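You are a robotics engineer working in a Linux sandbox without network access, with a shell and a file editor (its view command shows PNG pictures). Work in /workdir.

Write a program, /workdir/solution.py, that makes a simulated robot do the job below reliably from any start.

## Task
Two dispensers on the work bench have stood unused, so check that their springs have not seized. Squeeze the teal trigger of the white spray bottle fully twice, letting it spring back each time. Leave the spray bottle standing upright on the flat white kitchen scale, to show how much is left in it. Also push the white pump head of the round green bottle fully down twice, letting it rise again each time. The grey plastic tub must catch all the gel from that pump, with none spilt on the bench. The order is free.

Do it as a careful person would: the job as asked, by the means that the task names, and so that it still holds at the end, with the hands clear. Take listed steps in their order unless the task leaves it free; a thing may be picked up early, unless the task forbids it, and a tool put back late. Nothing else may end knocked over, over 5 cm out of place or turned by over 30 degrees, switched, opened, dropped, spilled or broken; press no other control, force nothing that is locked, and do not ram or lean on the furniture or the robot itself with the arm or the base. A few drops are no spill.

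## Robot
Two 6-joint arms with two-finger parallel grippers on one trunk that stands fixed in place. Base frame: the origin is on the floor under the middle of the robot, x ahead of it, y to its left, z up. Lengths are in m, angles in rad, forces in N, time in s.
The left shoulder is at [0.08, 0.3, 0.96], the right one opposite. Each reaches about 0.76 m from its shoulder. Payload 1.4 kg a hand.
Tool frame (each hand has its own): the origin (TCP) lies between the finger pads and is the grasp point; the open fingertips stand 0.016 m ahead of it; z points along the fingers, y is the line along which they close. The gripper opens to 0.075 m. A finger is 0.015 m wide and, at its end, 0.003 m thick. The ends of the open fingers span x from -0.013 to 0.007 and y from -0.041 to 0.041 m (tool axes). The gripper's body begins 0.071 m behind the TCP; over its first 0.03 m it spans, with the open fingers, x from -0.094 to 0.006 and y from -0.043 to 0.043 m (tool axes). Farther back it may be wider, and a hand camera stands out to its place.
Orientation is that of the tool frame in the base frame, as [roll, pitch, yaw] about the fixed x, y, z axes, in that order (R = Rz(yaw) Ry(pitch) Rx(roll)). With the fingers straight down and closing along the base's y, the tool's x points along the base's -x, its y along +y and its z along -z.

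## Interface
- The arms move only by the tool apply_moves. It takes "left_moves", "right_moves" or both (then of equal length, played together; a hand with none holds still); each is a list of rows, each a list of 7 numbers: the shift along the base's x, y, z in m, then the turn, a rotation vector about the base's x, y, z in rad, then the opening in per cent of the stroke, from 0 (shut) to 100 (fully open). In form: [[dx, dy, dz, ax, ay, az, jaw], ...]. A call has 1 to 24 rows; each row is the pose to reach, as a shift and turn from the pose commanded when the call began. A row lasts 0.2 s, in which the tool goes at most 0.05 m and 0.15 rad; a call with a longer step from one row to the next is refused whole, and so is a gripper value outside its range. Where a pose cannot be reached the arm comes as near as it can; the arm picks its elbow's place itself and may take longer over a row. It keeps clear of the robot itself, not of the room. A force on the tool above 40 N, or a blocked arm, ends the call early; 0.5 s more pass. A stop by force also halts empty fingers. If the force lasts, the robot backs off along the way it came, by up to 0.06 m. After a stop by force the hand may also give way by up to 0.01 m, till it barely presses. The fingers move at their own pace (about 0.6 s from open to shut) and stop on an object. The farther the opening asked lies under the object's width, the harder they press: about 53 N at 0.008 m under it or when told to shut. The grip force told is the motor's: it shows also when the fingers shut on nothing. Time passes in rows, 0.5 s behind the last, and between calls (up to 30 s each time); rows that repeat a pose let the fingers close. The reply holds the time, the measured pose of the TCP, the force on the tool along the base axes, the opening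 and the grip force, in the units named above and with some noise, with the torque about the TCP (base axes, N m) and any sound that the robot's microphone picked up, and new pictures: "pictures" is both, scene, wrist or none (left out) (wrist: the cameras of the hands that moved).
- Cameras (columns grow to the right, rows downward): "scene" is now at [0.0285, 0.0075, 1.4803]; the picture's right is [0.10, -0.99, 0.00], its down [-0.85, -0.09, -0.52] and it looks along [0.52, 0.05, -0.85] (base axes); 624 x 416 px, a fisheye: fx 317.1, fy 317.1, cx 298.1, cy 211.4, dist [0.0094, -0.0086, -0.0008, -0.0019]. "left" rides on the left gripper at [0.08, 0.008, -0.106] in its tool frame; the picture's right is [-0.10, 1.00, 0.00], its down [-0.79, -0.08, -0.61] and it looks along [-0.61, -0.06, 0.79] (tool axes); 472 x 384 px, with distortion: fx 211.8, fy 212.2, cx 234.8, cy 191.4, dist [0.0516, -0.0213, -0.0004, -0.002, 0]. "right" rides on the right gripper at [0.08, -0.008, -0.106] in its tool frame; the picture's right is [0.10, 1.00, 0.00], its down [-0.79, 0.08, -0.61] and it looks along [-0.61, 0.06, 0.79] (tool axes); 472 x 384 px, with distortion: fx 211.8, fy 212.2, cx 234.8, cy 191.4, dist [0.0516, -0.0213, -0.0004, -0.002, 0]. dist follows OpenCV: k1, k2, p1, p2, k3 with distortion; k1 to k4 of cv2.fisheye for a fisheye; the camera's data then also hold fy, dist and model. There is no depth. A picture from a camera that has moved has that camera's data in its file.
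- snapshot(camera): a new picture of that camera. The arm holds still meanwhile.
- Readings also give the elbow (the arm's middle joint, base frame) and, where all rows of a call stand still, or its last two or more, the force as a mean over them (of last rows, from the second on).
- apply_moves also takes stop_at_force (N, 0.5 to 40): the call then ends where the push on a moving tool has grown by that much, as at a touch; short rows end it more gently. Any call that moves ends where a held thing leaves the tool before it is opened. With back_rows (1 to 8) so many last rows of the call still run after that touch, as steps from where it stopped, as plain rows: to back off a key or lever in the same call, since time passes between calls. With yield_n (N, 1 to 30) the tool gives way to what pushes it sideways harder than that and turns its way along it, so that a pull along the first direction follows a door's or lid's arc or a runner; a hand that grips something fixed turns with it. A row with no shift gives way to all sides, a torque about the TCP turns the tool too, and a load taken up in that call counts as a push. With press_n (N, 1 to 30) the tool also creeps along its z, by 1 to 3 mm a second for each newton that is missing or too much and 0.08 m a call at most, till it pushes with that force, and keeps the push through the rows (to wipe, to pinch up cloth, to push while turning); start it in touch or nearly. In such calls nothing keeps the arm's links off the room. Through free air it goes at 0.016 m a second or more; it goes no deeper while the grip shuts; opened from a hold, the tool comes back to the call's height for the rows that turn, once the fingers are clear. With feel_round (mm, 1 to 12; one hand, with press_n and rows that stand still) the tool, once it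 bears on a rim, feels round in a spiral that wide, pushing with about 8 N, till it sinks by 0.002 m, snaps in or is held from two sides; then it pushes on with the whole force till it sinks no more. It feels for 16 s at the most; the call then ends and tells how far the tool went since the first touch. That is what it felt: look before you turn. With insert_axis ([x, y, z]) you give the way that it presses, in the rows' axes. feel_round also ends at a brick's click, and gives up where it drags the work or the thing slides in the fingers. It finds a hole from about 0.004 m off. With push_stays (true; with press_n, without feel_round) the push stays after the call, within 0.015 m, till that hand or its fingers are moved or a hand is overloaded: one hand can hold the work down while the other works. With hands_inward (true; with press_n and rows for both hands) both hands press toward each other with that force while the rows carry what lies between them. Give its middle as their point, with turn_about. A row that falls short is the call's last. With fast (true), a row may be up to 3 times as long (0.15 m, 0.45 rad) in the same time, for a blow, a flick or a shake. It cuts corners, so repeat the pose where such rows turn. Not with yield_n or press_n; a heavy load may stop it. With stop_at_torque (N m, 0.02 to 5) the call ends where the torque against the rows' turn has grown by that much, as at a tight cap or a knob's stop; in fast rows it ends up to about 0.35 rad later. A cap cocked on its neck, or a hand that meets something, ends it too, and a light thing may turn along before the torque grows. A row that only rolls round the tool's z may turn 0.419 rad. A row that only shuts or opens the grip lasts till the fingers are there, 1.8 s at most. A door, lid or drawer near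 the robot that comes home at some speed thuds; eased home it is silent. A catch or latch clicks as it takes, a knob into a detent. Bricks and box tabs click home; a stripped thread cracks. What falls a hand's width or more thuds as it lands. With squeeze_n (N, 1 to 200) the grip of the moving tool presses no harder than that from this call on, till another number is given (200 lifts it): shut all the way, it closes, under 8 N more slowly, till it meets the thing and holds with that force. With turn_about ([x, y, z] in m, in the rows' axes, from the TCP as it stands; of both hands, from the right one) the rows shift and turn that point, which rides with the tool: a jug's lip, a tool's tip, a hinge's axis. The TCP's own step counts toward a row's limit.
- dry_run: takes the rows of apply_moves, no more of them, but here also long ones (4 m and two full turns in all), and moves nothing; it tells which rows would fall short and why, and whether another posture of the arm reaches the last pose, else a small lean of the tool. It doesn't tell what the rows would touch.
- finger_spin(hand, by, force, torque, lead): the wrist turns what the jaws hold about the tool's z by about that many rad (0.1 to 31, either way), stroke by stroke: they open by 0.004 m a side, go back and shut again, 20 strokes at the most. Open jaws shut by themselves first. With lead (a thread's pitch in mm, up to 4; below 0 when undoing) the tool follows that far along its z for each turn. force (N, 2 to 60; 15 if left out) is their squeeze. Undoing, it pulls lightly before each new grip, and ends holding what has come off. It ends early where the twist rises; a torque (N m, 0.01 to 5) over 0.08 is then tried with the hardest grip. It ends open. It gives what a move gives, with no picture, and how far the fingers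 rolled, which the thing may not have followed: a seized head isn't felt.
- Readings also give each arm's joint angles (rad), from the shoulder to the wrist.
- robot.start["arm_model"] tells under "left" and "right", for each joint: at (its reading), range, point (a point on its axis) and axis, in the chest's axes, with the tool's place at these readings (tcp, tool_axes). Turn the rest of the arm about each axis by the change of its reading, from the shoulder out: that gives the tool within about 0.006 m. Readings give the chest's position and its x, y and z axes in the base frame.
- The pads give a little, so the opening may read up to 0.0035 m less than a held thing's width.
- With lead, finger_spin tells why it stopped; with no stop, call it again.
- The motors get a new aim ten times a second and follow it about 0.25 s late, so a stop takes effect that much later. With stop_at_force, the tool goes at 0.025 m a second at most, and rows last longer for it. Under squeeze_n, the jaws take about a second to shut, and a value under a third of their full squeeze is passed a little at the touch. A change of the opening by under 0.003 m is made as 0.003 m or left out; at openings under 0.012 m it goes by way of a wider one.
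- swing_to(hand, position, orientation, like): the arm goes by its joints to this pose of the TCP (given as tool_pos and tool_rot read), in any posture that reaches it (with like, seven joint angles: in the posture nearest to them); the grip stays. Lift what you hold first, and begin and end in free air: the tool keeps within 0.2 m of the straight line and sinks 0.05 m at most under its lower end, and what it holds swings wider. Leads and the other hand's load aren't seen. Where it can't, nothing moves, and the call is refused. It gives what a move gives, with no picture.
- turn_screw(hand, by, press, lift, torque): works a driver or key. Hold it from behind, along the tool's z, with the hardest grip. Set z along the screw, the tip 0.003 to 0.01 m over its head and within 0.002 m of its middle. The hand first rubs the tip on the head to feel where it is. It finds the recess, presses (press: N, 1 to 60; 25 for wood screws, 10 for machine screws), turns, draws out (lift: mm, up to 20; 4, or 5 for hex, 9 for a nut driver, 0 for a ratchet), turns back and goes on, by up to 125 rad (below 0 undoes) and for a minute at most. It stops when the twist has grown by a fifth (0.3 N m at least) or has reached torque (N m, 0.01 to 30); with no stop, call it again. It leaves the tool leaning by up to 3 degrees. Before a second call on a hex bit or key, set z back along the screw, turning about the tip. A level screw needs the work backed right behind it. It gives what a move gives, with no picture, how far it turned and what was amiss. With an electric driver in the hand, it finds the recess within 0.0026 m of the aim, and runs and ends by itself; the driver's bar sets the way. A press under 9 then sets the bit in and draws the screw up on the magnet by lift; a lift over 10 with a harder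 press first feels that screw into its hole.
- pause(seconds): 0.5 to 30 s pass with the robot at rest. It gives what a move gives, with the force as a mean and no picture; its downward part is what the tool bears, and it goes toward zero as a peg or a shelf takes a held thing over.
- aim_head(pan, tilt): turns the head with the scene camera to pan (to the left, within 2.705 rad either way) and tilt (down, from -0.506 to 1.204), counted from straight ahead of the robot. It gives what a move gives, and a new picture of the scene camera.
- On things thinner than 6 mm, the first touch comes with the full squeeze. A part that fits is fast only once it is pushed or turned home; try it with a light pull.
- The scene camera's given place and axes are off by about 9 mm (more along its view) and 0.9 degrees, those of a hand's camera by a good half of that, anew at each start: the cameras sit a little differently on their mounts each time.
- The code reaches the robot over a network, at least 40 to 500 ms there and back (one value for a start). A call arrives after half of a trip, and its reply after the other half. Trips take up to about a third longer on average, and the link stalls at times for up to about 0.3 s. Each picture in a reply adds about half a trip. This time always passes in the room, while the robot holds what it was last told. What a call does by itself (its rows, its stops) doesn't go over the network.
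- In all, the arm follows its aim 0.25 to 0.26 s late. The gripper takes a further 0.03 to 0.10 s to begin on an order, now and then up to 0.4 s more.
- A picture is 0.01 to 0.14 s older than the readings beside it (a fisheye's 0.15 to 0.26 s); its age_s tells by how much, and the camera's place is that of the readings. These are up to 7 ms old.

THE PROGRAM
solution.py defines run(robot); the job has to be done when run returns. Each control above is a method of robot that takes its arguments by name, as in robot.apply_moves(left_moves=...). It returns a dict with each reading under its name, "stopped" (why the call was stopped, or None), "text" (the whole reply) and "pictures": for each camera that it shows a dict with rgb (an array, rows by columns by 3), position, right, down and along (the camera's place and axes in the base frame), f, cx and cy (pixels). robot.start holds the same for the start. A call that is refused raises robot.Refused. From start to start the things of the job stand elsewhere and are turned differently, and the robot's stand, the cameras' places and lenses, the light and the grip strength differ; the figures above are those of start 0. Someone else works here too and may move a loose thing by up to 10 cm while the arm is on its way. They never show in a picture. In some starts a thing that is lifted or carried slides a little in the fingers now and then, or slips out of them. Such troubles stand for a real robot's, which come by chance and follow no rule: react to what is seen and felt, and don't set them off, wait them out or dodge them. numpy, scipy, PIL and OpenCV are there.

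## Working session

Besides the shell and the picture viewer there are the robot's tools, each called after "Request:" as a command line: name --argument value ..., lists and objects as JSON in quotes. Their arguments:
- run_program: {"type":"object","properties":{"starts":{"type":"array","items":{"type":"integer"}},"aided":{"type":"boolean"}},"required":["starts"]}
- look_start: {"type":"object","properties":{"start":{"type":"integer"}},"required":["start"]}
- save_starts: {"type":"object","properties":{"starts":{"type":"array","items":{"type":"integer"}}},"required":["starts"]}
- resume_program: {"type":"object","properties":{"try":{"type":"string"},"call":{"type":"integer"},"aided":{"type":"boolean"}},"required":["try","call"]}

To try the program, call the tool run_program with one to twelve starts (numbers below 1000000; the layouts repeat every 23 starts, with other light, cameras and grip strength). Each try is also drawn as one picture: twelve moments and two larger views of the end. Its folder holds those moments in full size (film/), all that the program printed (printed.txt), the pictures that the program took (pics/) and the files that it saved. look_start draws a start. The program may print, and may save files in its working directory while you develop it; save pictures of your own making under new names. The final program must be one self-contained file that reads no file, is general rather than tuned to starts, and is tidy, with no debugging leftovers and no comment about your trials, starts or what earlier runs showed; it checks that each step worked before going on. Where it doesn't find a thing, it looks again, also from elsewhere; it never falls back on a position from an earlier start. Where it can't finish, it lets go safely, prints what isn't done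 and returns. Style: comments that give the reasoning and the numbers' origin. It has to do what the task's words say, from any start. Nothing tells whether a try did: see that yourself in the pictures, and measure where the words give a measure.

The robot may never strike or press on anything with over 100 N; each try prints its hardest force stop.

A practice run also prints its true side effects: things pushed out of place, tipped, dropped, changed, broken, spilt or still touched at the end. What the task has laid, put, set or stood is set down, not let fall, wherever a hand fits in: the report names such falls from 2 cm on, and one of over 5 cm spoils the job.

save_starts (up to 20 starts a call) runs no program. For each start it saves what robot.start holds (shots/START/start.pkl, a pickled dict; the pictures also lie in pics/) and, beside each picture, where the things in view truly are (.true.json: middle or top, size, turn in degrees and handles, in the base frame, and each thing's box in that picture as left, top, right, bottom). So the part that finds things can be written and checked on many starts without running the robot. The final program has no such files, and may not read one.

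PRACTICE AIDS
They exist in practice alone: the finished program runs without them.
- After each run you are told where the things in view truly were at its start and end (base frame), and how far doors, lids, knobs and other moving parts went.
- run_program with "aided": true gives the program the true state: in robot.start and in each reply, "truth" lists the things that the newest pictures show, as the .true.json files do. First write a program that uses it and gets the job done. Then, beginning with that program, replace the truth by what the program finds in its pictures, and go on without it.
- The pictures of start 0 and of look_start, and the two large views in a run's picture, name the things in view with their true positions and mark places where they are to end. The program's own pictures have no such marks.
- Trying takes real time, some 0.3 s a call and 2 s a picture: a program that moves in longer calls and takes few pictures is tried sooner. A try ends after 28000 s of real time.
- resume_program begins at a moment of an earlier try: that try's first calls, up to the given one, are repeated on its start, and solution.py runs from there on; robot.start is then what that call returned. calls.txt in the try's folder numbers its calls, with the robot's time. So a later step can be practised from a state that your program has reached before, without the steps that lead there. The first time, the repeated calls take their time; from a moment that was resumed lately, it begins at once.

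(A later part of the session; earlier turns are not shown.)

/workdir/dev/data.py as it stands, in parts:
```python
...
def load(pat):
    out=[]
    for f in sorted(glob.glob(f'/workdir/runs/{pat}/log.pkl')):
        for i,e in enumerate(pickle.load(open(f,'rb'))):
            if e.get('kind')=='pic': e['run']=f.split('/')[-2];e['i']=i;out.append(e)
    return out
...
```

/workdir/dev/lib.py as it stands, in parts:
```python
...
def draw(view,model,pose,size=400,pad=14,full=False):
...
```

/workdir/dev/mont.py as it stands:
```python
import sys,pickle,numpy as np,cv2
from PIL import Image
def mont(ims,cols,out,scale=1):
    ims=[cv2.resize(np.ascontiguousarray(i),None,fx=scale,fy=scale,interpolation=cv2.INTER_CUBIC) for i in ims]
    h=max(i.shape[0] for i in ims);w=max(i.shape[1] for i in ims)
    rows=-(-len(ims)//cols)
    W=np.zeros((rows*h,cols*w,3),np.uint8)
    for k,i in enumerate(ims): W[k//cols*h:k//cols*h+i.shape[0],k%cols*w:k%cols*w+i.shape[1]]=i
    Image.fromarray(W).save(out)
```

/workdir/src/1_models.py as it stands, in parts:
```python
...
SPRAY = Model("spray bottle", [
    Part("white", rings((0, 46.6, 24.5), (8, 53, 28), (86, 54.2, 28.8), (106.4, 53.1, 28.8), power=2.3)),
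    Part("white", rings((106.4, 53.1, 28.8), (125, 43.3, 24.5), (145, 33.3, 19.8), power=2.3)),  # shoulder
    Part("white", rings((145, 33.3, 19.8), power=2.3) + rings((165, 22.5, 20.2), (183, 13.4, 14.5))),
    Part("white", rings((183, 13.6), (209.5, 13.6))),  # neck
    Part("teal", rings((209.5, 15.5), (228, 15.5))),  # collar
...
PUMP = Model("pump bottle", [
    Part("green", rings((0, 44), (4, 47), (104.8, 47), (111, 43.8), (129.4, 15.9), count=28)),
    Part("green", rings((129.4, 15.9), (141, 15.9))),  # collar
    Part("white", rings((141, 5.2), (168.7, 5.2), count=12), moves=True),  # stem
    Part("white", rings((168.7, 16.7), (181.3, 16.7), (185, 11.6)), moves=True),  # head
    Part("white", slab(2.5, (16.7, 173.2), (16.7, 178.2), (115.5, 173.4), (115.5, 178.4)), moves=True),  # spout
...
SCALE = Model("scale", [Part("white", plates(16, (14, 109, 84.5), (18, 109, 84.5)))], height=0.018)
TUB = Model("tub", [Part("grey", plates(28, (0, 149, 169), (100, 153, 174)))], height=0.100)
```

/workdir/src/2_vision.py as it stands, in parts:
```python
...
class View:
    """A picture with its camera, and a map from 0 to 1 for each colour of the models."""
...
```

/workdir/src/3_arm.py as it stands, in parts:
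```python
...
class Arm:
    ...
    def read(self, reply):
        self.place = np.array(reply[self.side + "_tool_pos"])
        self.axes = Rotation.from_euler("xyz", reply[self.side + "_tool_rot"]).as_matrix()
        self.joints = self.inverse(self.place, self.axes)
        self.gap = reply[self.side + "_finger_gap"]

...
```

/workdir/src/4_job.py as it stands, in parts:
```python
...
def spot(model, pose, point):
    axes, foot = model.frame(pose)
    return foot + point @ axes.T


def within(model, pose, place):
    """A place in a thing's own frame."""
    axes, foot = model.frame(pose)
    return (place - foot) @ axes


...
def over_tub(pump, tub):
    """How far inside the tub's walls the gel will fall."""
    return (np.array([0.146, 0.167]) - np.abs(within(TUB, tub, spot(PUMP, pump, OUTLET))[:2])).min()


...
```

```bash
cd /workdir && cat src/4_job.py
```

```text
# ---------------------------------------------------------------- the job

BENCH = 0.86
# For each thing: height of its foot, its telling colour and that patch's size, least match of a true fit.
WANTED = {SPRAY: (BENCH, "teal", 0.04, 0.65), PUMP: (BENCH + 0.004, "green", 0.08, 0.6),
          SCALE: (BENCH, "white", 0.17, 0.75), TUB: (BENCH, "grey", 0.3, 0.6)}
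PAN = np.array([0.018, 0, 0.018])  # middle of the scale's weighing area, clear of display and key
TARE_KEY = np.array(rings((19, 5), at=(-86, -55))) / 1000
OUTLET = np.array([0.113, 0, 0.163])  # of the pump's spout
PUMP_TOP = 0.185
NECK = np.array([0, 0, 0.190])  # the fingers fit between the shoulder at 183 mm and the collar at 210 mm
# Half way between the collar's back and the trigger's front. The fingers' upper edge slants; pointing
# up a little, it passes under the head's tail and still lays the flat of the pad on the trigger's knee.
TRIGGER_GRIP, TRIGGER_DIP = np.array([0.014, 0, 0.203]), -0.1
FLEX = 0.0004  # m per N by which the links bend beyond what the readings show


def lean_of(pose):
    return turn([pose[4], pose[5], 0])


def spot(model, pose, point):
    axes, foot = model.frame(pose)
    return foot + point @ axes.T


def within(model, pose, place):
    """A place in a thing's own frame."""
    axes, foot = model.frame(pose)
    return (place - foot) @ axes


def backed(pose, distance):
    place, axes = pose
    return place - distance * axes[:, 2], axes


def right_way_round(view, scale, before):
    """The scale's two ends look alike but for its black key, which the bottle may hide later on."""
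    ways = scale, scale + np.pi * (np.arange(7) == 3)
    if before is not None:
        return max(ways, key=lambda way: np.cos(way[3] - before[3]))
    return min(ways, key=lambda way: sample(view.maps["white"], view.project(spot(SCALE, way, TARE_KEY))[None]).mean())


def on_scale(bottle, scale):
    """Upright, with its whole foot (93 mm long) on the weighing area (140 mm wide)."""
    foot = within(SCALE, scale, spot(SPRAY, bottle, np.zeros(3))) - PAN
    return np.abs(foot[:2]).max() < 0.023 and np.hypot(*(bottle - scale)[4:6]) < 0.08


def ground_under(bottle, scale):
    """How high above the bench the bottle would stand if let down; None over the scale's edge."""
    foot = np.array([(0, 0, 0)] + rings((0, 50, 28))) / 1000
    inside = (np.array([0.109, 0.0845]) - np.abs(within(SCALE, scale, spot(SPRAY, bottle, foot))[:, :2])).min(1)
    return SCALE.height if inside[0] > 0.025 else 0.0 if inside.max() < 0 else None


def over_tub(pump, tub):
    """How far inside the tub's walls the gel will fall."""
    return (np.array([0.146, 0.167]) - np.abs(within(TUB, tub, spot(PUMP, pump, OUTLET))[:2])).min()


class Job:
    def __init__(self, robot):
        self.robot = robot
        self.left, self.right = Arm(robot, "left"), Arm(robot, "right")
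        self.pumps = self.squeezes = 0
        self.weighed = False
        self.tried = []  # headings from which the spray bottle's neck was approached in vain
        self.seen = {}  # latest pose of each thing by the scene camera
        self.eye = None  # where that camera was

    # ------------------------------------------------------------ looking

    def prepare(self):
        """Lifts the hands straight up (one may start inside the tub) and calibrates their cameras."""
        for arm in (self.left, self.right):
            arm.reach(np.r_[arm.place[:2], max(arm.place[2], 1.0)], pointing(0, 1.4))
            arm.calibrate()
            self.park(arm)
            if arm.mount_match < 0.8:
                arm.calibrate()

    def travel(self, arm, place, axes):
        """A long move with all joints turning evenly, but drawn back where that would sweep the spray bottle."""
        def near(place, axes):  # the nozzle stands out by 57 mm, the open fingers by 44 mm
            hand = np.linspace(place, place - 0.15 * axes[:, 2], 6)
            return SPRAY in self.seen and np.linalg.norm((hand - self.seen[SPRAY][:3])[:, :2], axis=1).min() < 0.14

        way = []
        for joints in np.linspace(arm.joints, arm.inverse(place, axes), 10)[1:-1]:
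            drawn = [backed(arm.forward(joints), distance) for distance in np.arange(0, 0.2, 0.005)]
            way.append(next((pose for pose in drawn if not near(*pose)), drawn[-1]))
        arm.reach(place, axes, way=way)

    def park(self, arm, aside=0.33):
        """Near the robot and high, where the hand hides nothing on the bench."""
        self.travel(arm, np.array([0.36, aside * arm.outward, 1.13]), pointing(0, 0.5))
        arm.parked = True

    def look(self, *models):
        """Takes a scene picture and returns those of the things that it shows."""
        view = View(self.robot.snapshot(camera="scene")["pictures"]["scene"])
        view.screens = self.left.solids() + self.right.solids()
        found, self.eye = {}, view.eye
        for model in models:  # tall things first, as they hide the flat ones
            base, colour, size, least = WANTED[model]
            fits = []
            if model in self.seen:
                fits.append(track(view, model, self.seen[model], [0.015, 0.015, 0.012, 0.1, 0.04, 0.04, 0], 14))
            if not fits or fits[0][1] < least + 0.15:
                fits.append(search(view, model, base, colour, size))
            pose, match = max(fits, key=lambda fit: fit[1])
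            if match > least:
                if model is SCALE:
                    pose = right_way_round(view, pose, self.seen.get(SCALE))
                found[model] = self.seen[model] = pose
                view.screens += model.solids(pose)
        return found

    def survey(self, *models):
        """Finds the things, if need be with the head turned and the hands moved aside."""
        found = {}
        for pan, tilt, aside in ((0, 0.8, None), (0, 0.8, 0.48), (0.4, 0.8, None), (-0.4, 0.8, None), (0, 1.05, None)):
            for arm in (self.left, self.right) if aside else ():
                self.park(arm, aside)
            self.robot.aim_head(pan=pan, tilt=tilt)
            found.update(self.look(*models))
            if len(found) == len(models):
                return [found[model] for model in models]
        raise Setback("cannot find the " + " and the ".join(model.name for model in models if model not in found))

    def ranged(self, height):
        """The spray bottle's pose, moved along the line of sight till its foot is this high above the bench.

        A white foot on the white scale shows no edge, so the picture alone tells the distance badly.
        """
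        bottle = self.seen[SPRAY]
        ray = bottle[:3] - self.eye
        rise = height - within(SCALE, self.seen[SCALE], spot(SPRAY, bottle, np.zeros(3)))[2]
        return bottle + np.r_[ray * rise / ray[2], np.zeros(4)]

    def line_up(self, arm, model, pose, target, tolerance, moving=False):
        """Moves to target(pose) and looks, till the hand is where it should be by what it sees."""
        for _ in range(3):
            arm.reach(*arm.eased(*target(pose)), pace=0.02)
            before, pose = pose, arm.sight(model, pose, moving=moving)
            if np.linalg.norm(pose[:3] - before[:3]) > 0.02:
                raise Setback(f"the {model.name} has moved")
            if np.linalg.norm(target(pose)[0] - arm.place) < tolerance:
                break
        if np.linalg.norm(target(pose)[0] - arm.place) > tolerance + 0.003:
            raise Setback(f"the {arm.side} hand does not come in line with the {model.name}")
        return pose

    # ------------------------------------------------------------ the pump

    def pump(self):
        """Presses the head with the side of the shut fingers, from the right.

        Fingers that point down would fold the weak wrist; lying level and turned well across the
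        forearm they load it least, and their camera sees the stem.
        """
        arm = self.right
        pose, tub = self.survey(PUMP, TUB)
        top = spot(PUMP, pose, PUMP_TOP * UP)
        headings = [h for h in np.radians(np.arange(-20, 90)) if arm.room(top, pointing(h, 0.07, np.pi / 2)) > 0.28]
        if not headings:
            raise Setback("the pump is out of reach")

        def touch(pose, above=0.0):
            # The lower finger's side lies 5 mm under the TCP, and its middle 3 mm beside it.
            axes = lean_of(pose) @ pointing(headings[-1], 0.07, np.pi / 2)
            return spot(PUMP, pose, (PUMP_TOP + 0.005 + above) * UP) + 0.003 * axes[:, 0], axes

        arm.jaw = 0
        self.travel(arm, *arm.eased(*backed(touch(pose, 0.065), 0.04)))
        pose = arm.sight(PUMP, pose, first=True)
        pose = self.line_up(arm, PUMP, pose, lambda p: touch(p, 0.025), 0.003, moving=True)
        while self.pumps < 2:
            found = self.look(PUMP, TUB)
            if len(found) < 2 or over_tub(found[PUMP], found[TUB]) < 0.012:
                raise Setback("the spout is not seen to be over the tub")
            self.press(pose, touch(pose))
            arm.jaw = 0
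            arm.play([arm.inverse(*touch(pose, 0.03)) + arm.bias])
            pose = self.line_up(arm, PUMP, pose, lambda p: touch(p, 0.025), 0.003, moving=True)
            if pose[6] > 0.2:
                self.robot.pause(seconds=3)
                if arm.sight(PUMP, pose, moving=True)[6] > 0.2:
                    raise Setback("the pump head does not rise again")

    def press(self, pose, touch):
        """One stroke, in stages, watching the stem."""
        arm = self.right

        def push(force):
            goal = arm.inverse(touch[0] - (0.013 * min(force / 20, 1) + 0.0003 * force) * UP, touch[1])
            arm.play([goal + arm.bias - force * arm.give(goal)] * 3, pace=0.02)
            return arm.sight(PUMP, pose - np.r_[FLEX * force * UP, np.zeros(4)], moving=True)[6]

        force = 12
        depth = push(force)
        if depth < 0.12:
            raise Setback("the finger has missed the pump head")
        try:
            # The arm counts as blocked when its shoulder lags by 0.175 rad, so stay under that. Opening
            # the jaws then drives the lower finger on, while the shoulder's friction helps to hold.
            for stage in range(6):
                lag = (arm.aim - arm.joints)[1]
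                if stage < 2:
                    force = min(force + ((0.135, 0.156)[stage] - lag) / abs(arm.give(arm.joints)[1]), 29)
                elif lag < 0.171:
                    arm.jaw += 12
                else:
                    break
                before, depth = depth, max(depth, push(force))
                if depth > 0.98 or before > 0.92 and depth < before + 0.005:  # the picture tells it within 0.05
                    break
        finally:
            self.pumps += depth > 0.85  # within 2 mm of the stop: a further stroke would be a third dose
        if depth <= 0.85:
            raise Setback("the pump head did not go all the way down")

    # ------------------------------------------------------------ the spray bottle

    def spray_step(self):
        """Does what is next for the spray bottle, or confirms that it stands on the scale, squeezed."""
        bottle, scale = self.survey(SPRAY, SCALE)
        if ground_under(self.ranged(SCALE.height), scale):
            bottle = self.seen[SPRAY] = self.ranged(SCALE.height)
        self.weighed = on_scale(bottle, scale)
        if self.weighed and self.squeezes >= 2:
            return
        grip = spot(SPRAY, bottle, TRIGGER_GRIP)
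        ease, angle = max((self.ease_of(grip, bottle[3] + side, TRIGGER_DIP), side) for side in (-np.pi / 2, np.pi / 2))
        ready, self.weighed = self.weighed and ease > 0.05, False
        if ready:
            self.squeeze(bottle, angle)
        else:
            self.weigh(bottle, ground_under(bottle, scale) or 0.0)

    def ease_of(self, place, heading, dip=0.0):
        """Joint room of the left arm over the last 4 cm to a grip, less if its camera nears the tub."""
        pose = place, pointing(heading, dip)
        ease = min(self.left.room(*pose), self.left.room(*backed(pose, 0.04)), 0.3)
        for distance in (0.1, 0.18) if TUB in self.seen else ():  # the camera hangs as low as the rim
            beside = (np.abs(within(TUB, self.seen[TUB], backed(pose, distance)[0])[:2]) - [0.153, 0.174]).max()
            ease = min(ease, 8 * (beside - 0.02))
        return ease

    def close_in(self, pose, point, angle, dip, opening, tolerance):
        """Brings the open left hand round a point of the spray bottle, at an angle from the nozzle."""
        arm = self.left

        def target(pose, back=0.0, dip=dip):
            return backed((spot(SPRAY, pose, point), lean_of(pose) @ pointing(pose[3] + angle, dip)), back)

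        arm.jaw = opening
        self.travel(arm, *arm.eased(*target(pose, 0.125, 0.25)))  # dipped, as the camera looks upward
        pose = arm.sight(SPRAY, pose, first=True)
        pose = self.line_up(arm, SPRAY, pose, lambda p: target(p, 0.075, 0.08 + dip / 2), 0.006)
        pose = self.line_up(arm, SPRAY, pose, lambda p: target(p, 0.04), tolerance)
        return self.line_up(arm, SPRAY, pose, target, tolerance), target

    def grasp(self, bottle):
        """Shuts the left hand on the neck, from behind, in front or a side. Returns the opening used."""
        arm, neck = self.left, spot(SPRAY, bottle, NECK)

        def merit(angle):
            heading, skew = bottle[3] + angle, abs(wrap(4 * angle)) / 4
            repeats = sum(abs(wrap(heading - old)) < 0.4 for old in self.tried)
            return (self.ease_of(neck, heading) - 0.5 * skew - 0.1 * repeats
                    - 0.1 * abs(wrap(heading - arm.crosswise(neck))))

        angle = max((k * np.pi / 2 + skew for k in range(4) for skew in np.linspace(-0.3, 0.3, 9)), key=merit)
        if self.ease_of(neck, bottle[3] + angle) < -0.15:
            raise Setback("the spray bottle is out of reach")
        # From the side, one finger has to pass between neck and trigger: 50 mm leave 11 mm each way.
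        opening = 66 if abs(np.sin(angle)) > 0.7 else 100
        self.tried.append(bottle[3] + angle)
        self.close_in(bottle, NECK, angle, 0.0, opening, 0.003)
        arm.set_jaw(0)
        if not 0.022 < arm.gap < 0.037:  # the neck is 27 mm thick, the collar 31 mm
            arm.set_jaw(opening)
            raise Setback("the fingers have not shut on the bottle's neck")
        self.tried.pop()
        return opening

    def carry(self, shift, tilt=np.zeros(3)):
        """Moves the held bottle in a straight line, the hand ending crosswise, and notes where it should be."""
        arm = self.left
        place, axes = arm.place, arm.axes
        turned = wrap(arm.crosswise(place + shift) - np.arctan2(axes[1, 2], axes[0, 2]))
        shares = np.linspace(0, 1, int(max(np.linalg.norm(shift) / 0.015, abs(turned) / 0.07)) + 2)[1:]
        way = [(place + share * shift, turn_z(share * turned) @ turn(share * tilt) @ axes) for share in shares]
        arm.follow(way, pace=0.02)
        if arm.load and np.linalg.norm(arm.place - way[-1][0]) > 0.003:
            arm.reach(*way[-1], pace=0.012)
        self.seen[SPRAY] = self.seen[SPRAY] + np.r_[arm.place - place, turned, tilt[:2], 0]

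    def sinking(self):
        """Looks at the held bottle and tells how far it has slid down from where it should be."""
        expected = self.seen[SPRAY][:3]
        self.look(SPRAY, SCALE)  # in one picture, so that the camera's own error drops out between them
        ray, expected = self.seen[SPRAY][:3] - self.eye, expected - self.eye
        sunk = expected[2] - ray[2] * (ray[:2] @ expected[:2]) / (ray[:2] @ ray[:2])
        return sunk if sunk > 0.007 else 0.0  # up to 5 mm come from the errors of the readings

    def weigh(self, bottle, ground):
        """Takes the bottle by its neck and stands it on the scale, in short legs and low all the way."""
        arm, clearance = self.left, 0.016
        opening = self.grasp(bottle)
        free_bias, height, slid = arm.bias.copy(), ground, 0.0
        weight = 7.0  # a first guess; the arm's sag tells the rest
        try:
            self.carry(np.zeros(3))  # turned while it still stands, as the straight wrist cannot lift it
            self.look(SPRAY, SCALE)
            level = arm.place[2] - height  # of the hand, with the bottle's foot on the bench
            for _ in range(20):
                bottle, scale = self.ranged(height), self.seen[SCALE]
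                self.seen[SPRAY], ground = bottle, ground_under(bottle, scale)
                if slid > 0.012 and ground is not None:  # across the scale's edge it could not stand
                    raise Setback("the spray bottle slides in the fingers")
                shift = spot(SCALE, scale, PAN + NECK + clearance * UP) - spot(SPRAY, bottle, NECK)
                tilt, way = np.r_[(scale - bottle)[4:6], 0], np.linalg.norm(shift[:2])
                if way < 0.008 and np.linalg.norm(tilt) < 0.04:
                    break
                shift[:2] *= 0 if shift[2] > 0.008 else min(0.05 / way, 1)
                arm.load = weight
                self.carry(shift, tilt)
                weight = max(arm.load, 0.9 * weight)  # the load falls off if the foot comes to rest
                slid += self.sinking()
                height = arm.place[2] - FLEX * arm.load - level - slid
        finally:
            self.set_down(max(height - (ground or 0.0), 0.0), free_bias)
            arm.set_jaw(opening)

    def set_down(self, drop, free_bias):
        """Lowers the hand and then stops bearing the weight: the soft joints do the rest."""
        arm = self.left
        if arm.gap > 0.012:  # not if it has slipped out
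            goal = arm.inverse(arm.place - (drop + FLEX * arm.load) * UP, arm.axes)
            arm.play([goal + arm.bias + 0.7 * arm.load * arm.give(goal), goal + free_bias, goal + free_bias], pace=0.01)
            self.seen[SPRAY] = self.seen[SPRAY] - np.r_[drop * UP, np.zeros(4)]
        arm.bias = free_bias
        arm.relax()

    def squeeze(self, bottle, angle):
        """Squeezes the trigger against the collar, from the side."""
        arm = self.left
        point = TRIGGER_GRIP - 0.002 * turn_z(angle)[:, 0]  # any deeper, and the finger would brush the tail
        pose, target = self.close_in(bottle, point, angle, TRIGGER_DIP, 100, 0.0022)
        while self.squeezes < 2:
            if np.linalg.norm(rotation_vector(target(pose)[1] @ arm.axes.T)) > 0.15:
                raise Setback("the fingers are askew to the trigger")
            # Collar and trigger span 61 mm at rest and 51 mm at the stop, so their middle moves back by 5 mm.
            # The openings are 48, 44 and 40 mm: harder only as needed, lest the trigger be spun off the pad.
            follow = -0.005 * SPRAY.frame(pose)[0][:, 0]
            try:
                full = "click" in arm.set_jaw(64, follow) or any("click" in arm.set_jaw(jaw) for jaw in (59, 53))
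                full = full or arm.gap < 0.055 and arm.sight(SPRAY, pose, moving=True)[6] > 0.85
                self.squeezes += full
            finally:
                arm.set_jaw(100, -follow)
            pose = arm.sight(SPRAY, pose, moving=True)
            if not full:
                raise Setback("the trigger did not go all the way")
            if pose[6] > 0.4:
                raise Setback("the trigger does not spring back")
            if self.squeezes < 2:
                pose = self.line_up(arm, SPRAY, np.r_[pose[:6], 0], target, 0.0022)

    # ------------------------------------------------------------ leaving

    def withdraw(self, arm):
        """Takes a hand out the way it came, and parks it."""
        if arm is self.right:
            arm.relax()
            arm.follow([arm.eased(*backed((arm.place + 0.04 * UP, arm.axes), 0.03))])
        else:
            arm.follow([arm.eased(*backed((arm.place, arm.axes), d)) for d in (0.03, 0.06, 0.09)], pace=0.02)
        self.park(arm)

    def attempt(self, step, arm):
        """Runs a step and leaves the hand clear, however the step went."""
        for action in (step, lambda: arm.parked or self.withdraw(arm)):
            try:
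                action()
            except (Setback, self.robot.Refused) as setback:
                print("setback:", setback)


def run(robot):
    job = Job(robot)
    job.attempt(job.prepare, job.left)
    for _ in range(5):
        if job.pumps < 2:
            job.attempt(job.pump, job.right)
    for _ in range(12):
        if not (job.weighed and job.squeezes >= 2):
            job.attempt(job.spray_step, job.left)
    undone = [text for text, done in ((f"the pump was pushed {job.pumps} of 2 times", job.pumps >= 2),
                                      (f"the trigger was squeezed {job.squeezes} of 2 times", job.squeezes >= 2),
                                      ("the spray bottle was not seen on the scale", job.weighed)) if not done]
    print("not done: " + "; ".join(undone) if undone else "done")
```

```bash
cd /workdir && ls; ls dev; cat dev/dbg.py; cat sum.py tr.sh; ls runs 2>/dev/null | tail -20
```

```text
__pycache__
build.sh
dev
m.png
pics
runs
shots
solution.py
src
start0
sum.py
tmp
tr.sh
tr2.sh
arm.py
base0.py
base1.py
bundle.py
c_body.py
c_flat.py
c_h0.py
c_h1.py
c_hand.py
c_pump.py
c_spray.py
cam.py
data.py
dbg.py
e1.py
e10.py
e11.py
e12.py
e13.py
e14.py
e15.py
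e2.py
e3.py
e4.py
e5.py
e6.py
e7.py
e8.py
e9.py
kin.py
lib.py
lib1.py
models.py
mont.py
opt.py
setpar.py
t1.py
t_b2.py
t_back.py
t_body.py
t_clear.py
t_flip.py
t_lag.py
t_lift.py
t_low.py
t_moved.py
t_room.py
t_rows.py
t_search.py
t_slide.py
t_stroke.py
t_travel.py
t_tub.py
t_var.py
t_wrist.py
views.py
vis.py


# ---- debugging wrapper (development only)
import pickle as _pk
LOG=[];TRUTH={}
def _th(n):
    return TRUTH.get(n)
def _true(model):
    n={SPRAY:'spray bottle',PUMP:'stain gel pump bottle',SCALE:'kitchen scale',TUB:'drip tub'}.get(model);s=_th(n)
    if not s: return None
    yaw=np.radians(s['yaw']+{SPRAY:180,PUMP:-90,SCALE:90,TUB:-90}[model])
    z=s['centre'][2]+{SPRAY:.08,PUMP:.07,SCALE:.009,TUB:.05}[model]
    j=_th({SPRAY:'spray bottle trigger',PUMP:'stain gel pump'}.get(model))
    return np.array([*s['centre'][:2],z,yaw,0,0,j['now']/(20 if model is SPRAY else .013) if j else 0]),s.get('tilt')
def _cmp(model,pose):
    t=_true(model)
    if t is None: return 'pose %s'%np.round(pose,3)
    d=pose-t[0];d[3]=wrap(d[3])
    return 'true %s yaw %.0f tilt %s | off %s trav %.2f/%.2f'%(t[0][:3].round(3),np.degrees(wrap(t[0][3])),t[1],(d[:6]*1000).round().astype(int),pose[6],t[0][6])
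class _Robot:
    def __init__(s,r): s.r=r;s.start=r.start;s.Refused=r.Refused;s.n=0;s.clock=0
    def __getattr__(s,name):
        def f(**k):
            res=getattr(s.r,name)(**k);s.n+=1;s.clock=res.get('clock',s.clock)
            T=res.get('truth')
            if T and res.get('pictures'):
                for t in (T['things'] if isinstance(T,dict) else T): TRUTH[t['name']]=t
            if name=='snapshot': LOG.append(dict(kind='pic',n=s.n,cam=k['camera'],pic=res['pictures'][k['camera']],truth=T,fits=[]))
            if name=='apply_moves':
                h='left' if 'left_moves' in k else 'right'
                LOG.append(dict(kind='move',n=s.n,rows=k[h+'_moves'],res={a:b for a,b in res.items() if a not in('pictures','truth')}))
                if res.get('heard','click')!='click': say('SOUND',res['heard'])
            return res
        return f
OUT=[]
def say(*a): OUT.append('%3d %5.1f '%(ROBOT.n,ROBOT.clock)+' '.join(map(str,a)))
def _pic(): return next(e for e in LOG[::-1] if e['kind']=='pic')
_track,_search=track,search
LAST=[]
def track(view,model,*a):
    r=_track(view,model,*a);LAST.append(r[1]);_pic()['fits'].append((model.name,r[0].copy(),r[1],view.eye.copy(),view.axes.copy(),a[0].copy()));return r
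def search(view,model,*a):
    r=_search(view,model,*a);LAST.append(-r[1]);_pic()['fits'].append((model.name,r[0].copy(),r[1],view.eye.copy(),view.axes.copy(),None));return r
def _wrap(cls,name,after):
    old=getattr(cls,name)
    def f(self,*a,**k):
        LAST.clear()
        try: r=old(self,*a,**k)
        except Setback as e:
            
            if not hasattr(e,'told'): e.told=1;say('SETBACK in',name,e,np.round(LAST,2))
            raise
        after(self,r,*a,**k);return r
    setattr(cls,name,f)
def _after_sight(arm,r,model,*a,**k):
    _pic().update(p=arm.place,R=arm.axes,gap=arm.gap,pose=r.copy())
    say('  sight',model.name[:5],np.round(LAST,2),_cmp(model,r),'tcp',(within(model,r,arm.place)*1000).round(1),'gap %.1f'%(arm.gap*1000),'load %.1f'%arm.load if arm.load else '','lag %.3f'%(arm.aim-arm.joints)[1] if arm.side=='right' else '')
_wrap(Arm,'sight',_after_sight)
_wrap(Arm,'calibrate',lambda arm,r:say('mount',arm.side,(arm.mount*1000).round(1),np.round(LAST,2)))
_wrap(Arm,'forget',lambda arm,r:say('  forget',arm.side))
def _after_look(job,r,*models):
    say('scene',np.round(LAST,2),*['\n            %s %s'%(m.name[:5],_cmp(m,r[m]) if m in r else 'MISSING') for m in models])
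    if SPRAY in r and SCALE in r: say('   foot on pan',((within(SCALE,r[SCALE],spot(SPRAY,r[SPRAY],np.zeros(3)))-PAN)*1000).round(),'lean',((r[SPRAY]-r[SCALE])[4:6]*1000).round())
    if PUMP in r and TUB in r: say('   over tub %.3f'%over_tub(r[PUMP],r[TUB]))
_wrap(Job,'look',_after_look)
_wrap(Job,'carry',lambda job,r,*a:say('   carried',a[0].round(3),'load %.1f'%job.left.load,'lag',(job.left.aim-job.left.joints).round(3),'q',job.left.joints.round(2),'z %.3f gap %.1f'%(job.left.place[2],1000*job.left.gap)))
_wrap(Job,'set_down',lambda job,r,*a:say('   set down: drop %.3f z %.3f'%(a[0],job.left.place[2])))
_wrap(Arm,'set_jaw',lambda arm,r,*a:say('   jaw',a[0],'gap %.1f'%(1000*arm.gap),r))
_wrap(Job,'ranged',lambda job,r,h:say('   ranged h %.0f'%(1000*h),_cmp(SPRAY,r),'on pan',((within(SCALE,job.seen[SCALE],spot(SPRAY,r,np.zeros(3)))-PAN)*1000).round(),ground_under(r,job.seen[SCALE])))
_sk=Job.sinking
def _sinking(self):
    e=self.seen[SPRAY][:3];r=_sk(self);ray,e=self.seen[SPRAY][:3]-self.eye,e-self.eye
    say('   sunk %.1f'%(1000*(e[2]-ray[2]*(ray[:2]@e[:2])/(ray[:2]@ray[:2]))));return r
Job.sinking=_sinking
for _n in('pump','weigh','squeeze'): _wrap(Job,_n,lambda job,r,*a,_n=_n:say('==',_n,'returned'))
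_wrap(Job,'close_in',lambda job,r,pose,point,angle,*a:say('   closed in: angle %.0f heading %.0f'%(np.degrees(angle),np.degrees(wrap(pose[3]+angle))),'joints',job.left.joints.round(2)))
_run=run
def run(robot):
    global ROBOT
    ROBOT=_Robot(robot);np.set_printoptions(suppress=True,linewidth=200)
    try: _run(ROBOT)
    finally:
        _pk.dump(LOG,open('log.pkl','wb'));open('trace.txt','w').write('\n'.join(OUT)+'\n')
import sys,re,glob
# one short block per run: setbacks, pump depths, grips, loads, weak matches
for pat in sys.argv[1:]:
  for d in sorted(glob.glob(f'/workdir/runs/{pat}*')):
    T=open(d+'/trace.txt').read().split('\n');out=[];low={}
    pump=[];prev=False;last=''
    for l in T:
        m=re.search(r'sight (\w+) *\[([^\]]*)\]',l)
        if m:
            v=max(map(float,m[2].split()));low[m[1]]=min(low.get(m[1],1),v)
            if m[1]=='pump':
                t=re.search(r'trav (\S+?)(?:/(\S+))? .*lag (\S+)',l) or re.search(r' (\S+)\]() tcp.*lag (\S+)',l)
                if t and float(t[3])>.1: pump.append('%s/%s@%s'%(t[1][:4],t[2],t[3][2:]))
                elif pump and pump[-1]!='|': pump.append('|')
        elif 'SETBACK' in l or 'SOUND' in l or 'MISSING' in l or 'forget' in l and int(l.split()[0])>0: out.append('\n   !! '+' '.join(l.split())+'\n')
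        elif 'closed in' in l: out.append('in(%s,%s)'%tuple(re.search(r'angle (\S+) heading (\S+)',l).groups()))
        elif ' jaw ' in l and not 'jaw 100' in l and not 'jaw 66' in l: out.append('gap'+' '.join(l.split()[5:]))
        elif 'carried' in l and 'load 0.0' not in l: out.append('L'+re.search(r'load (\S+)',l)[1])
        elif 'sunk' in l: out.append('s'+l.split()[-1])
        elif 'set down' in l: out.append('DOWN'+last)
        elif 'ranged' in l:
            last=re.sub(r'[ .]+',' ',re.search(r'pan (\[[^\]]*\])',l)[1])
            if prev and out[-1:]!=[last]: out.append(last)
            prev=False
        elif 'returned' in l: prev=True
    print(d.split('/')[-1],'calls',T[-2].split()[0],'low',low,'|',open(d+'/printed.txt').read().strip().split('\n')[-1][:100]);print('  pump',' '.join(pump));print('  ',' '.join(out))
# compact trace
for r in "$@"; do echo "## $r"; sed -e 's/true \[[^]]*\]//' -e 's/  */ /g' /workdir/runs/$r/trace.txt | cut -c1-190; done
024_start32
024_start33
024_start34
024_start35
025_start46
025_start47
025_start48
025_start49
025_start50
025_start51
025_start52
025_start53
026_start51
026_start54
026_start55
026_start56
026_start57
026_start58
026_start69
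026_start70
```

```bash
cd /workdir && sh tr.sh 026_start57 | head -90; cat dev/lib.py
```

```text
## 026_start57
 0 0.0 forget left
 0 0.0 forget right
 3 2.2 mount left [ 1.9 2. -10.6] [1.]
 8 9.7 mount right [ 0.4 -1.5 0.2] [0.98]
 12 16.3 scene [-0.81 -0.86] 
 pump yaw 0 tilt 0 | off [18 5 3 2 2 0] trav 0.00/-0.00 
 tub yaw 0 tilt 0 | off [-6 13 26 12 -1 -7] trav 0.00/0.00
 12 16.3 over tub 0.008
 15 24.1 sight pump [0.9 0.9] yaw 0 tilt 0 | off [ 1 -4 -4 3 8 75] trav 0.00/-0.00 tcp [ -8.7 -25.9 262.8] gap 0.0 lag 0.017
 18 26.7 sight pump [0.89 0.9 ] yaw 0 tilt 0 | off [ 4 -6 -4 -3 6 77] trav 0.01/-0.00 tcp [ -5.2 2.6 212.7] gap 0.0 lag 0.010
 20 28.1 sight pump [0.89 0.87] yaw 0 tilt 0 | off [ 4 -7 -4 -4 7 77] trav -0.00/-0.00 tcp [ -3.1 2.5 214.6] gap 0.0 lag 0.014
 21 28.1 scene [0.76 0.94] 
 pump yaw 0 tilt 0 | off [16 6 4 3 3 0] trav 0.00/-0.00 
 tub yaw 0 tilt 0 | off [ -7 13 26 13 0 -10] trav 0.00/0.00
 21 28.1 over tub 0.009
 21 28.1 SETBACK in pump the spout is not seen to be over the tub [0.76 0.94]
 27 37.5 scene [0.79 0.88] 
 pump yaw 0 tilt 0 | off [15 6 6 6 5 2] trav 0.00/-0.00 
 tub yaw 0 tilt 0 | off [-8 13 28 16 6 -4] trav 0.00/0.00
 27 37.5 over tub 0.009
 30 43.2 sight pump [0.92 0.93] yaw 0 tilt 0 | off [ 0 -2 -4 7 7 76] trav 0.00/-0.00 tcp [-11.4 -29.6 269.2] gap 0.0 lag 0.008
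 32 45.1 sight pump [0.87 0.88] yaw 0 tilt 0 | off [ 3 -4 -5 0 7 78] trav 0.00/-0.00 tcp [ -5.5 2.4 214.7] gap 0.0 lag 0.002
 34 46.6 sight pump [0.86 0.86] yaw 0 tilt 0 | off [ 4 -6 -4 -1 7 78] trav 0.00/-0.00 tcp [ -3.9 2.3 213.5] gap 0.0 lag 0.005
 35 46.6 scene [ 0.73 -0.75 0.94] 
 pump yaw 0 tilt 0 | off [ 17 5 3 -1104 1 0] trav 0.00/-0.00 
 tub yaw 0 tilt 0 | off [-8 13 27 13 4 -5] trav 0.00/0.00
 35 46.6 over tub 0.071
 37 50.9 sight pump [0.94 0.94] yaw 0 tilt 0 | off [ 6 -6 -7 -8 6 77] trav 0.55/0.58 tcp [ -1.1 2.4 184. ] gap 0.0 lag 0.081
 39 53.1 sight pump [0.92 0.93] yaw 0 tilt 0 | off [ 5 -6 -10 -9 10 82] trav 0.87/0.90 tcp [ -0.5 2.7 179.7] gap 0.0 lag 0.143
 41 54.9 sight pump [0.85 0.9 ] yaw 0 tilt 0 | off [ 4 -6 -12 -4 12 84] trav 0.93/0.98 tcp [ -0.2 2.9 178.6] gap 0.0 lag 0.154
 43 56.9 sight pump [0.88 0.92] yaw 0 tilt 0 | off [ 4 -6 -12 -7 12 84] trav 0.95/1.00 tcp [ -0.3 3.3 183.6] gap 8.0 lag 0.155
 44 59.4 forget right
 44 59.4 SETBACK in pump the right arm was stopped: stopped in row 3 (right hand): the arm was blocked (hand on something outside); the commanded pose is now the measured one []
 47 66.0 forget right
 50 68.1 scene [ 0.64 -0.81 0.87] 
 pump yaw 0 tilt 0 | off [18 5 3 0 2 0] trav 0.00/-0.00 
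 tub yaw 0 tilt 0 | off [-8 13 28 15 7 -2] trav 0.00/0.00
 50 68.1 over tub 0.006
 51 74.0 forget right
 53 74.8 sight pump [0.89 0.88] yaw 0 tilt 0 | off [ 0 -3 -4 7 7 75] trav 0.00/-0.00 tcp [ -7.6 -27.9 262.5] gap 0.0 lag -0.012
 56 77.4 sight pump [0.91 0.9 ] yaw 0 tilt 0 | off [ 5 -6 -4 -2 7 78] trav -0.00/-0.00 tcp [ -6.2 4.9 209.2] gap 0.0 lag 0.002
 59 79.7 sight pump [0.88 0.88] yaw 0 tilt 0 | off [ 5 -6 -3 0 7 77] trav 0.00/-0.00 tcp [ -2.9 1.7 212.9] gap 0.0 lag -0.010
 60 79.7 scene [0.77 0.93] 
 pump yaw 0 tilt 0 | off [16 6 4 1 5 -2] trav 0.00/-0.00 
 tub yaw 0 tilt 0 | off [-8 13 27 13 4 -5] trav 0.00/0.00
 60 79.7 over tub 0.008
 60 79.7 SETBACK in pump the spout is not seen to be over the tub [0.77 0.93]
 66 89.4 scene [0.81 0.86] 
 pump yaw 0 tilt 0 | off [14 6 6 7 8 1] trav 0.00/-0.00 
 tub yaw 0 tilt 0 | off [-8 13 27 13 3 -4] trav 0.00/0.00
 66 89.4 over tub 0.010
 69 95.4 sight pump [0.91 0.9 ] yaw 0 tilt 0 | off [ 1 -4 -5 5 7 76] trav 0.00/-0.00 tcp [-12.1 -26.5 267.6] gap 0.0 lag 0.007
 72 98.0 sight pump [0.91 0.9 ] yaw 0 tilt 0 | off [ 4 -4 -5 1 7 77] trav -0.00/-0.00 tcp [ -5.9 1.2 215.9] gap 0.0 lag 0.007
 75 100.3 sight pump [0.88 0.88] yaw 0 tilt 0 | off [ 4 -4 -4 0 7 76] trav -0.01/-0.00 tcp [ -1.2 1. 209.2] gap 0.0 lag -0.019
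 78 102.5 sight pump [0.88 0.88] yaw 0 tilt 0 | off [ 4 -4 -4 0 7 76] trav -0.00/-0.00 tcp [ -1.9 1.1 209.6] gap 0.0 lag -0.031
 79 102.5 scene [0.76 0.94] 
 pump yaw 0 tilt 0 | off [12 7 8 6 6 1] trav 0.00/-0.00 
 tub yaw 0 tilt 0 | off [-7 13 27 13 5 -5] trav 0.00/0.00
 79 102.5 over tub 0.013
 81 105.7 sight pump [0.95 0.95] yaw 0 tilt 0 | off [ 6 -5 -7 -4 6 77] trav 0.46/0.48 tcp [ -0.5 1. 184.9] gap 0.0 lag 0.062
 83 108.0 sight pump [0.88 0.93] yaw 0 tilt 0 | off [ 5 -5 -10 -4 9 81] trav 0.96/1.00 tcp [ 0.4 1.4 177.9] gap 0.0 lag 0.133
 84 110.5 forget right
 84 110.5 SETBACK in pump the right arm was stopped: stopped in row 4 (right hand): the arm was blocked (hand on something outside); the commanded pose is now the measured one []
 86 112.4 forget right
 87 116.6 forget right
 90 118.6 scene [-0.9 -0.97] 
 spray yaw -88 tilt 0 | off [-6 11 16 54 4 3] trav 0.00/-0.00 
 scale yaw 0 tilt 0 | off [ -3 15 15 6 7 -16] trav 0.00/0.00
 90 118.6 foot on pan [-120. -160. -15.] lean [-3. 18.]
 90 118.6 ranged h 18 yaw -88 tilt 0 | off [-22 7 31 54 4 3] trav 0.00/-0.00 on pan [-135. -164. 0.] 0.0
 93 126.5 sight spray [0.78 0.79] yaw -88 tilt 0 | off [ 1 4 -10 64 31 20] trav 0.00/-0.00 tcp [ -9. -126.9 243.7] gap 49.9 
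 96 130.2 sight spray [0.76 0.78] yaw -88 tilt 0 | off [ 4 2 -9 55 30 31] trav 0.00/-0.00 tcp [ -1.2 -76.4 192.2] gap 49.9 
 99 132.8 sight spray [0.86 0.84] yaw -88 tilt 0 | off [ 5 1 -8 5 33 45] trav 0.00/-0.00 tcp [ 0.4 -39.2 187.5] gap 49.9 
102 135.4 sight spray [0.64 0.7 ] yaw -88 tilt 0 | off [ 4 2 -9 -20 39 41] trav 0.00/-0.00 tcp [ 0.7 3.1 191.6] gap 49.9 
105 137.7 sight spray [0.62 0.66] yaw -88 tilt 0 | off [ 4 2 -9 -36 42 37] trav 0.00/-0.00 tcp [ 0.4 2.1 189.6] gap 49.9 
105 137.7 closed in: angle 90 heading 5 joints [-0.65 0.07 2.28 -0.73 0.67 0.01]
106 140.4 jaw 0 gap 30.4 
108 147.9 carried [0. 0. 0.] load 0.0 lag [ 0.006 0.022 -0.018 -0.01 -0.018 0.001] q [-0.09 0.23 2.06 -0.6 -1.19 0.14] z 1.041 gap 30.4
109 147.9 scene [ 0.83 0. -0.59] 
 spray yaw -162 tilt 0 | off [-7 10 19 15 9 1] trav 0.00/-0.00 
 scale MISSING
109 147.9 ranged h 0 yaw -162 tilt 0 | off [ 0 11 12 15 9 1] trav 0.00/-0.00 on pan [-117. -159. -18.] 0.0
112 151.9 carried [0. 0. 0.037] load 8.8 lag [ 0.003 -0.053 -0.05 -0.102 -0.015 0.002] q [-0.09 0.19 1.97 -0.49 -1.2 0.13] z 1.076 gap 30.4
113 151.9 scene [0.85 0.97] 
 spray yaw -162 tilt 0 | off [-7 9 19 -7 8 -5] trav 0.00/-0.00 
 scale yaw 0 tilt 0 | off [ -6 13 16 11 7 -12] trav 0.00/0.00
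113 151.9 foot on pan [-121. -158. 19.] lean [1. 7.]
113 151.9 sunk 2.1
113 151.9 ranged h 31 yaw -162 tilt 0 | off [ 0 11 13 -7 8 -5] trav 0.00/-0.00 on pan [-114. -156. 13.] 0.0
import os
os.environ['OMP_NUM_THREADS']='1';os.environ['OPENBLAS_NUM_THREADS']='1'
for f in('0_head','1_models','2_vision'): exec(open(f'/workdir/src/{f}.py').read())
from data import *
from mont import mont
np.set_printoptions(precision=1,suppress=True,linewidth=170)
def tp(e,w):
    p=true_pose(e,w)
    if p is not None: p[6]/={'spray':np.radians(20),'pump':.013}.get(w,1)
    return p
_S={(e['run'],e['cam']):e for e in starts()};_M={}
def mount(e):
    n=e['run'].split('start')[-1];k=(n,e['cam'])
    if k not in _M:
        s=_S[k] if not(e['cam']=='right' and int(n)%23==2) else e
        v=View(s['pic']);v.eye=s['R'].T@(v.eye-s['p']);v.axes=s['R'].T@v.axes;v.screens=[(PALM,np.eye(3),np.array([.003,0,.018]))]
        _M[k]=track(v,fingers(s['gap']),np.zeros(7),[.005,.005,.005,0,0,0,0],36)[0][:3]
    return _M[k]
def view_of(e):
    v=View(e['pic'])
    if e['cam']!='scene':
        v.eye=v.eye-e['R']@mount(e)
        v.screens=[(p,e['R'],e['p']) for p in fingers(e['gap']).parts+[PALM]]
    return v
def draw(view,model,pose,size=400,pad=14,full=False):
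    l=Outline(view,model,pose)
    box=np.r_[0,0,view.rgb.shape[1::-1]] if full or l.count==0 else np.r_[np.maximum(l.pixels.min(0)-pad,0),l.pixels.max(0)+pad].astype(int)
    im=view.rgb[box[1]:box[3],box[0]:box[2]].astype(np.uint8);scale=size/max(im.shape[:2])
    im=cv2.resize(im,None,fx=scale,fy=scale,interpolation=cv2.INTER_CUBIC)
    if l.count:
      for p,c in zip(l.pixels,l.colour):
        q=((p-box[:2]+.5)*scale-.5).round().astype(int)
        cv2.circle(im,tuple(map(int,q)),1,(255,0,0) if c!='teal' else (255,255,0),-1)
    return im if view.fisheye else im[::-1,::-1]
```

```bash
cd /workdir/dev && cat > v1.py <<'E'
import sys,pickle
from lib import *
r=sys.argv[1];L=pickle.load(open(f'/workdir/runs/{r}/log.pkl','rb'))
M={m.name:m for m in(PUMP,TUB,SPRAY,SCALE)}
ims=[]
for n in map(int,sys.argv[2:]):
    e=next(e for e in L if e['kind']=='pic' and e['n']==n)
    v=View(e['pic'])
    best={}
    for f in e['fits']:
        if f[0] in M and (f[0] not in best or f[2]>best[f[0]][2]): best[f[0]]=f
    for f in best.values():
        v.eye,v.axes=f[3],f[4]
        ims.append(draw(v,M[f[0]],f[1],size=480))
cv2.imwrite('/workdir/m.png',np.hstack([cv2.copyMakeBorder(i,0,480-i.shape[0],0,4,0) for i in ims])[:,:,::-1])
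E
python v1.py 026_start57 12 35
```

```text
(no output)
```

View /workdir/m.png

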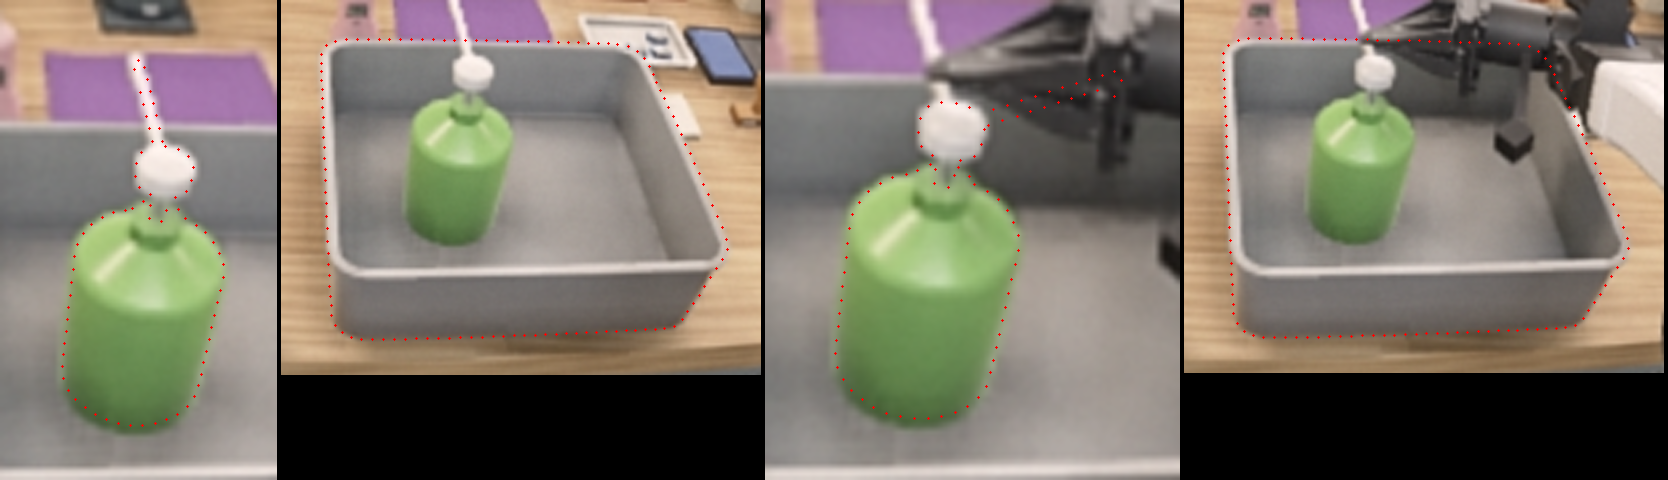

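```bash
cd /workdir/dev && cat t_moved.py; cat > t_over.py <<'E'
import sys,pickle,glob
from lib import *
exec(open('/workdir/src/4_job.py').read())
def true(T):
    T={t['name']:t for t in (T['things'] if isinstance(T,dict) else T)}
    try: a,b=T['stain gel pump bottle'],T['drip tub']
    except KeyError: return None
    return (np.array([*a['centre'][:2],a['centre'][2]+.07,np.radians(a['yaw']-90),0,0,0]),np.array([*b['centre'][:2],b['centre'][2]+.05,np.radians(b['yaw']-90),0,0,0]))
A=[]
for d in sorted(glob.glob('/workdir/runs/02[3-9]*')):
    try: L=pickle.load(open(d+'/log.pkl','rb'))
    except Exception: continue
    row=[]
    for e in L:
        if e['kind']!='pic' or e['cam']!='scene' or not e['truth']: continue
        best={}
        for f in e['fits']:
            if f[0] not in best or f[2]>best[f[0]][2]: best[f[0]]=f
        if 'pump bottle' in best and 'tub' in best:
            p,t=best['pump bottle'][1],best['tub'][1];eye=best['tub'][3];tr=true(e['truth'])
            if tr is None: continue
            ray=p[:3]-eye;rise=.004-within(TUB,t,spot(PUMP,p,np.zeros(3)))[2]
            q=p+np.r_[ray*rise/ray[2],np.zeros(4)]
            q2=np.r_[q[:4],t[4:6],0]
            row.append([over_tub(*tr),over_tub(p,t),over_tub(q,t),over_tub(q2,t),best['pump bottle'][2]/1000,best['tub'][2]/1000])
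    if row:
        r=np.array(row)*1000;A+=list(r);print(d[-11:],'true %.0f'%r[0,0],'raw',r[:,1].round(),'ranged',r[:,2].round(),'lean',r[:,3].round(),'m %.2f %.2f'%(r[:,4].min(),r[:,5].min()))
A=np.array(A);print((A[:,1:4]-A[:,:1]).mean(0),(A[:,1:4]-A[:,:1]).std(0))
E
python t_over.py
```

```text
from lib import *
import pickle,sys,glob
for f in sorted(sum((glob.glob(f'../runs/{p}*/log.pkl') for p in sys.argv[1:]),[])):
    first={};out=[]
    for e in pickle.load(open(f,'rb')):
        if e.get('kind')=='move' and e['res']['left_grasp_force']>20 and e['res']['left_finger_gap']>.02: first['spray bottle']=None
        if e.get('kind')!='pic' or not e['truth']: continue
        for t in e['truth']['things'] if isinstance(e['truth'],dict) else e['truth']:
            n=t['name'];c=np.array(t['centre'])
            if 'trigger' in n or n=='stain gel pump' or n in first and first[n] is None: continue
            if n in first and np.linalg.norm(c-first[n])>.006: out.append((e.get('n'),n,((c-first[n])*1000).round()))
            first[n]=c
    if out: print(f.split('/')[-2],out)
023_start26 true 33 raw [27. 27. 26.] ranged [37. 37. 35.] lean [38. 37. 36.] m 0.85 0.83
023_start29 true 33 raw [34. 33. 32.] ranged [37. 36. 36.] lean [37. 36. 36.] m 0.87 0.84
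024_start30 true 33 raw [27. 28. 28.] ranged [37. 36. 35.] lean [37. 36. 36.] m 0.79 0.79
024_start31 true 33 raw [30. 31. 32.] ranged [37. 37. 37.] lean [37. 37. 37.] m 0.83 0.84
024_start32 true 33 raw [20. 21. 23.] ranged [32. 31. 30.] lean [33. 32. 31.] m 0.81 0.77
024_start33 true 33 raw [39. 37. 36.] ranged [36. 36. 34.] lean [36. 36. 34.] m 0.79 0.70
024_start34 true 33 raw [18. 20. 24.] ranged [36. 37. 37.] lean [36. 37. 37.] m 0.79 0.81
024_start35 true 33 raw [37. 35. 33.] ranged [36. 36. 36.] lean [36. 36. 36.] m 0.82 0.85
025_start46 true 33 raw [34. 33. 32.] ranged [37. 37. 37.] lean [37. 37. 37.] m 0.81 0.88
025_start47 true 33 raw [27. 27. 27.] ranged [37. 36. 36.] lean [37. 36. 36.] m 0.84 0.84
025_start48 true 33 raw [33. 31. 31.] ranged [38. 37. 36.] lean [38. 37. 36.] m 0.81 0.81
025_start49 true 33 raw [30. 30. 29.] ranged [37. 37. 37.] lean [37. 37. 37.] m 0.83 0.82
025_start50 true 33 raw [30. 31. 32.] ranged [33. 33. 32.] lean [34. 33. 33.] m 0.85 0.82
025_start51 true 33 raw [27. 28. 29.] ranged [33. 32. 32.] lean [33. 33. 33.] m 0.79 0.79
025_start52 true 33 raw [35. 34. 33.] ranged [37. 37. 38.] lean [37. 37. 38.] m 0.81 0.89
025_start53 true 33 raw [17. 18. 21.] ranged [36. 34. 34.] lean [37. 35. 34.] m 0.75 0.87
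026_start51 true 33 raw [23. 24. 27.] ranged [31. 31. 31.] lean [32. 32. 32.] m 0.75 0.80
026_start54 true 33 raw [27. 28. 28.] ranged [37. 37. 37.] lean [37. 37. 37.] m 0.81 0.86
026_start55 true 33 raw [39. 39. 40.] ranged [37. 36. 34.] lean [37. 36. 35.] m 0.76 0.62
026_start56 true 33 raw [25. 27. 29.] ranged [36. 36. 36.] lean [36. 36. 36.] m 0.81 0.77
026_start57 true 33 raw [ 8.  9.  9. 71.  6.  8. 10. 13.] ranged [ 35.  36.  36. 100.  36.  36.  36.  36.] lean [ 35.  36.  36. 100.  36.  36.  36.  36.] m 0.75 0.86
026_start58 true 33 raw [30. 30. 30.] ranged [37. 37. 37.] lean [37. 37. 37.] m 0.84 0.86
026_start69 true 33 raw [37. 36. 35.] ranged [36. 37. 37.] lean [36. 37. 37.] m 0.78 0.87
026_start70 true 33 raw [37. 35. 35.] ranged [37. 37. 37.] lean [36. 37. 37.] m 0.87 0.88
[-4.5  3.5  3.7] [9.3 7.5 7.4]
```

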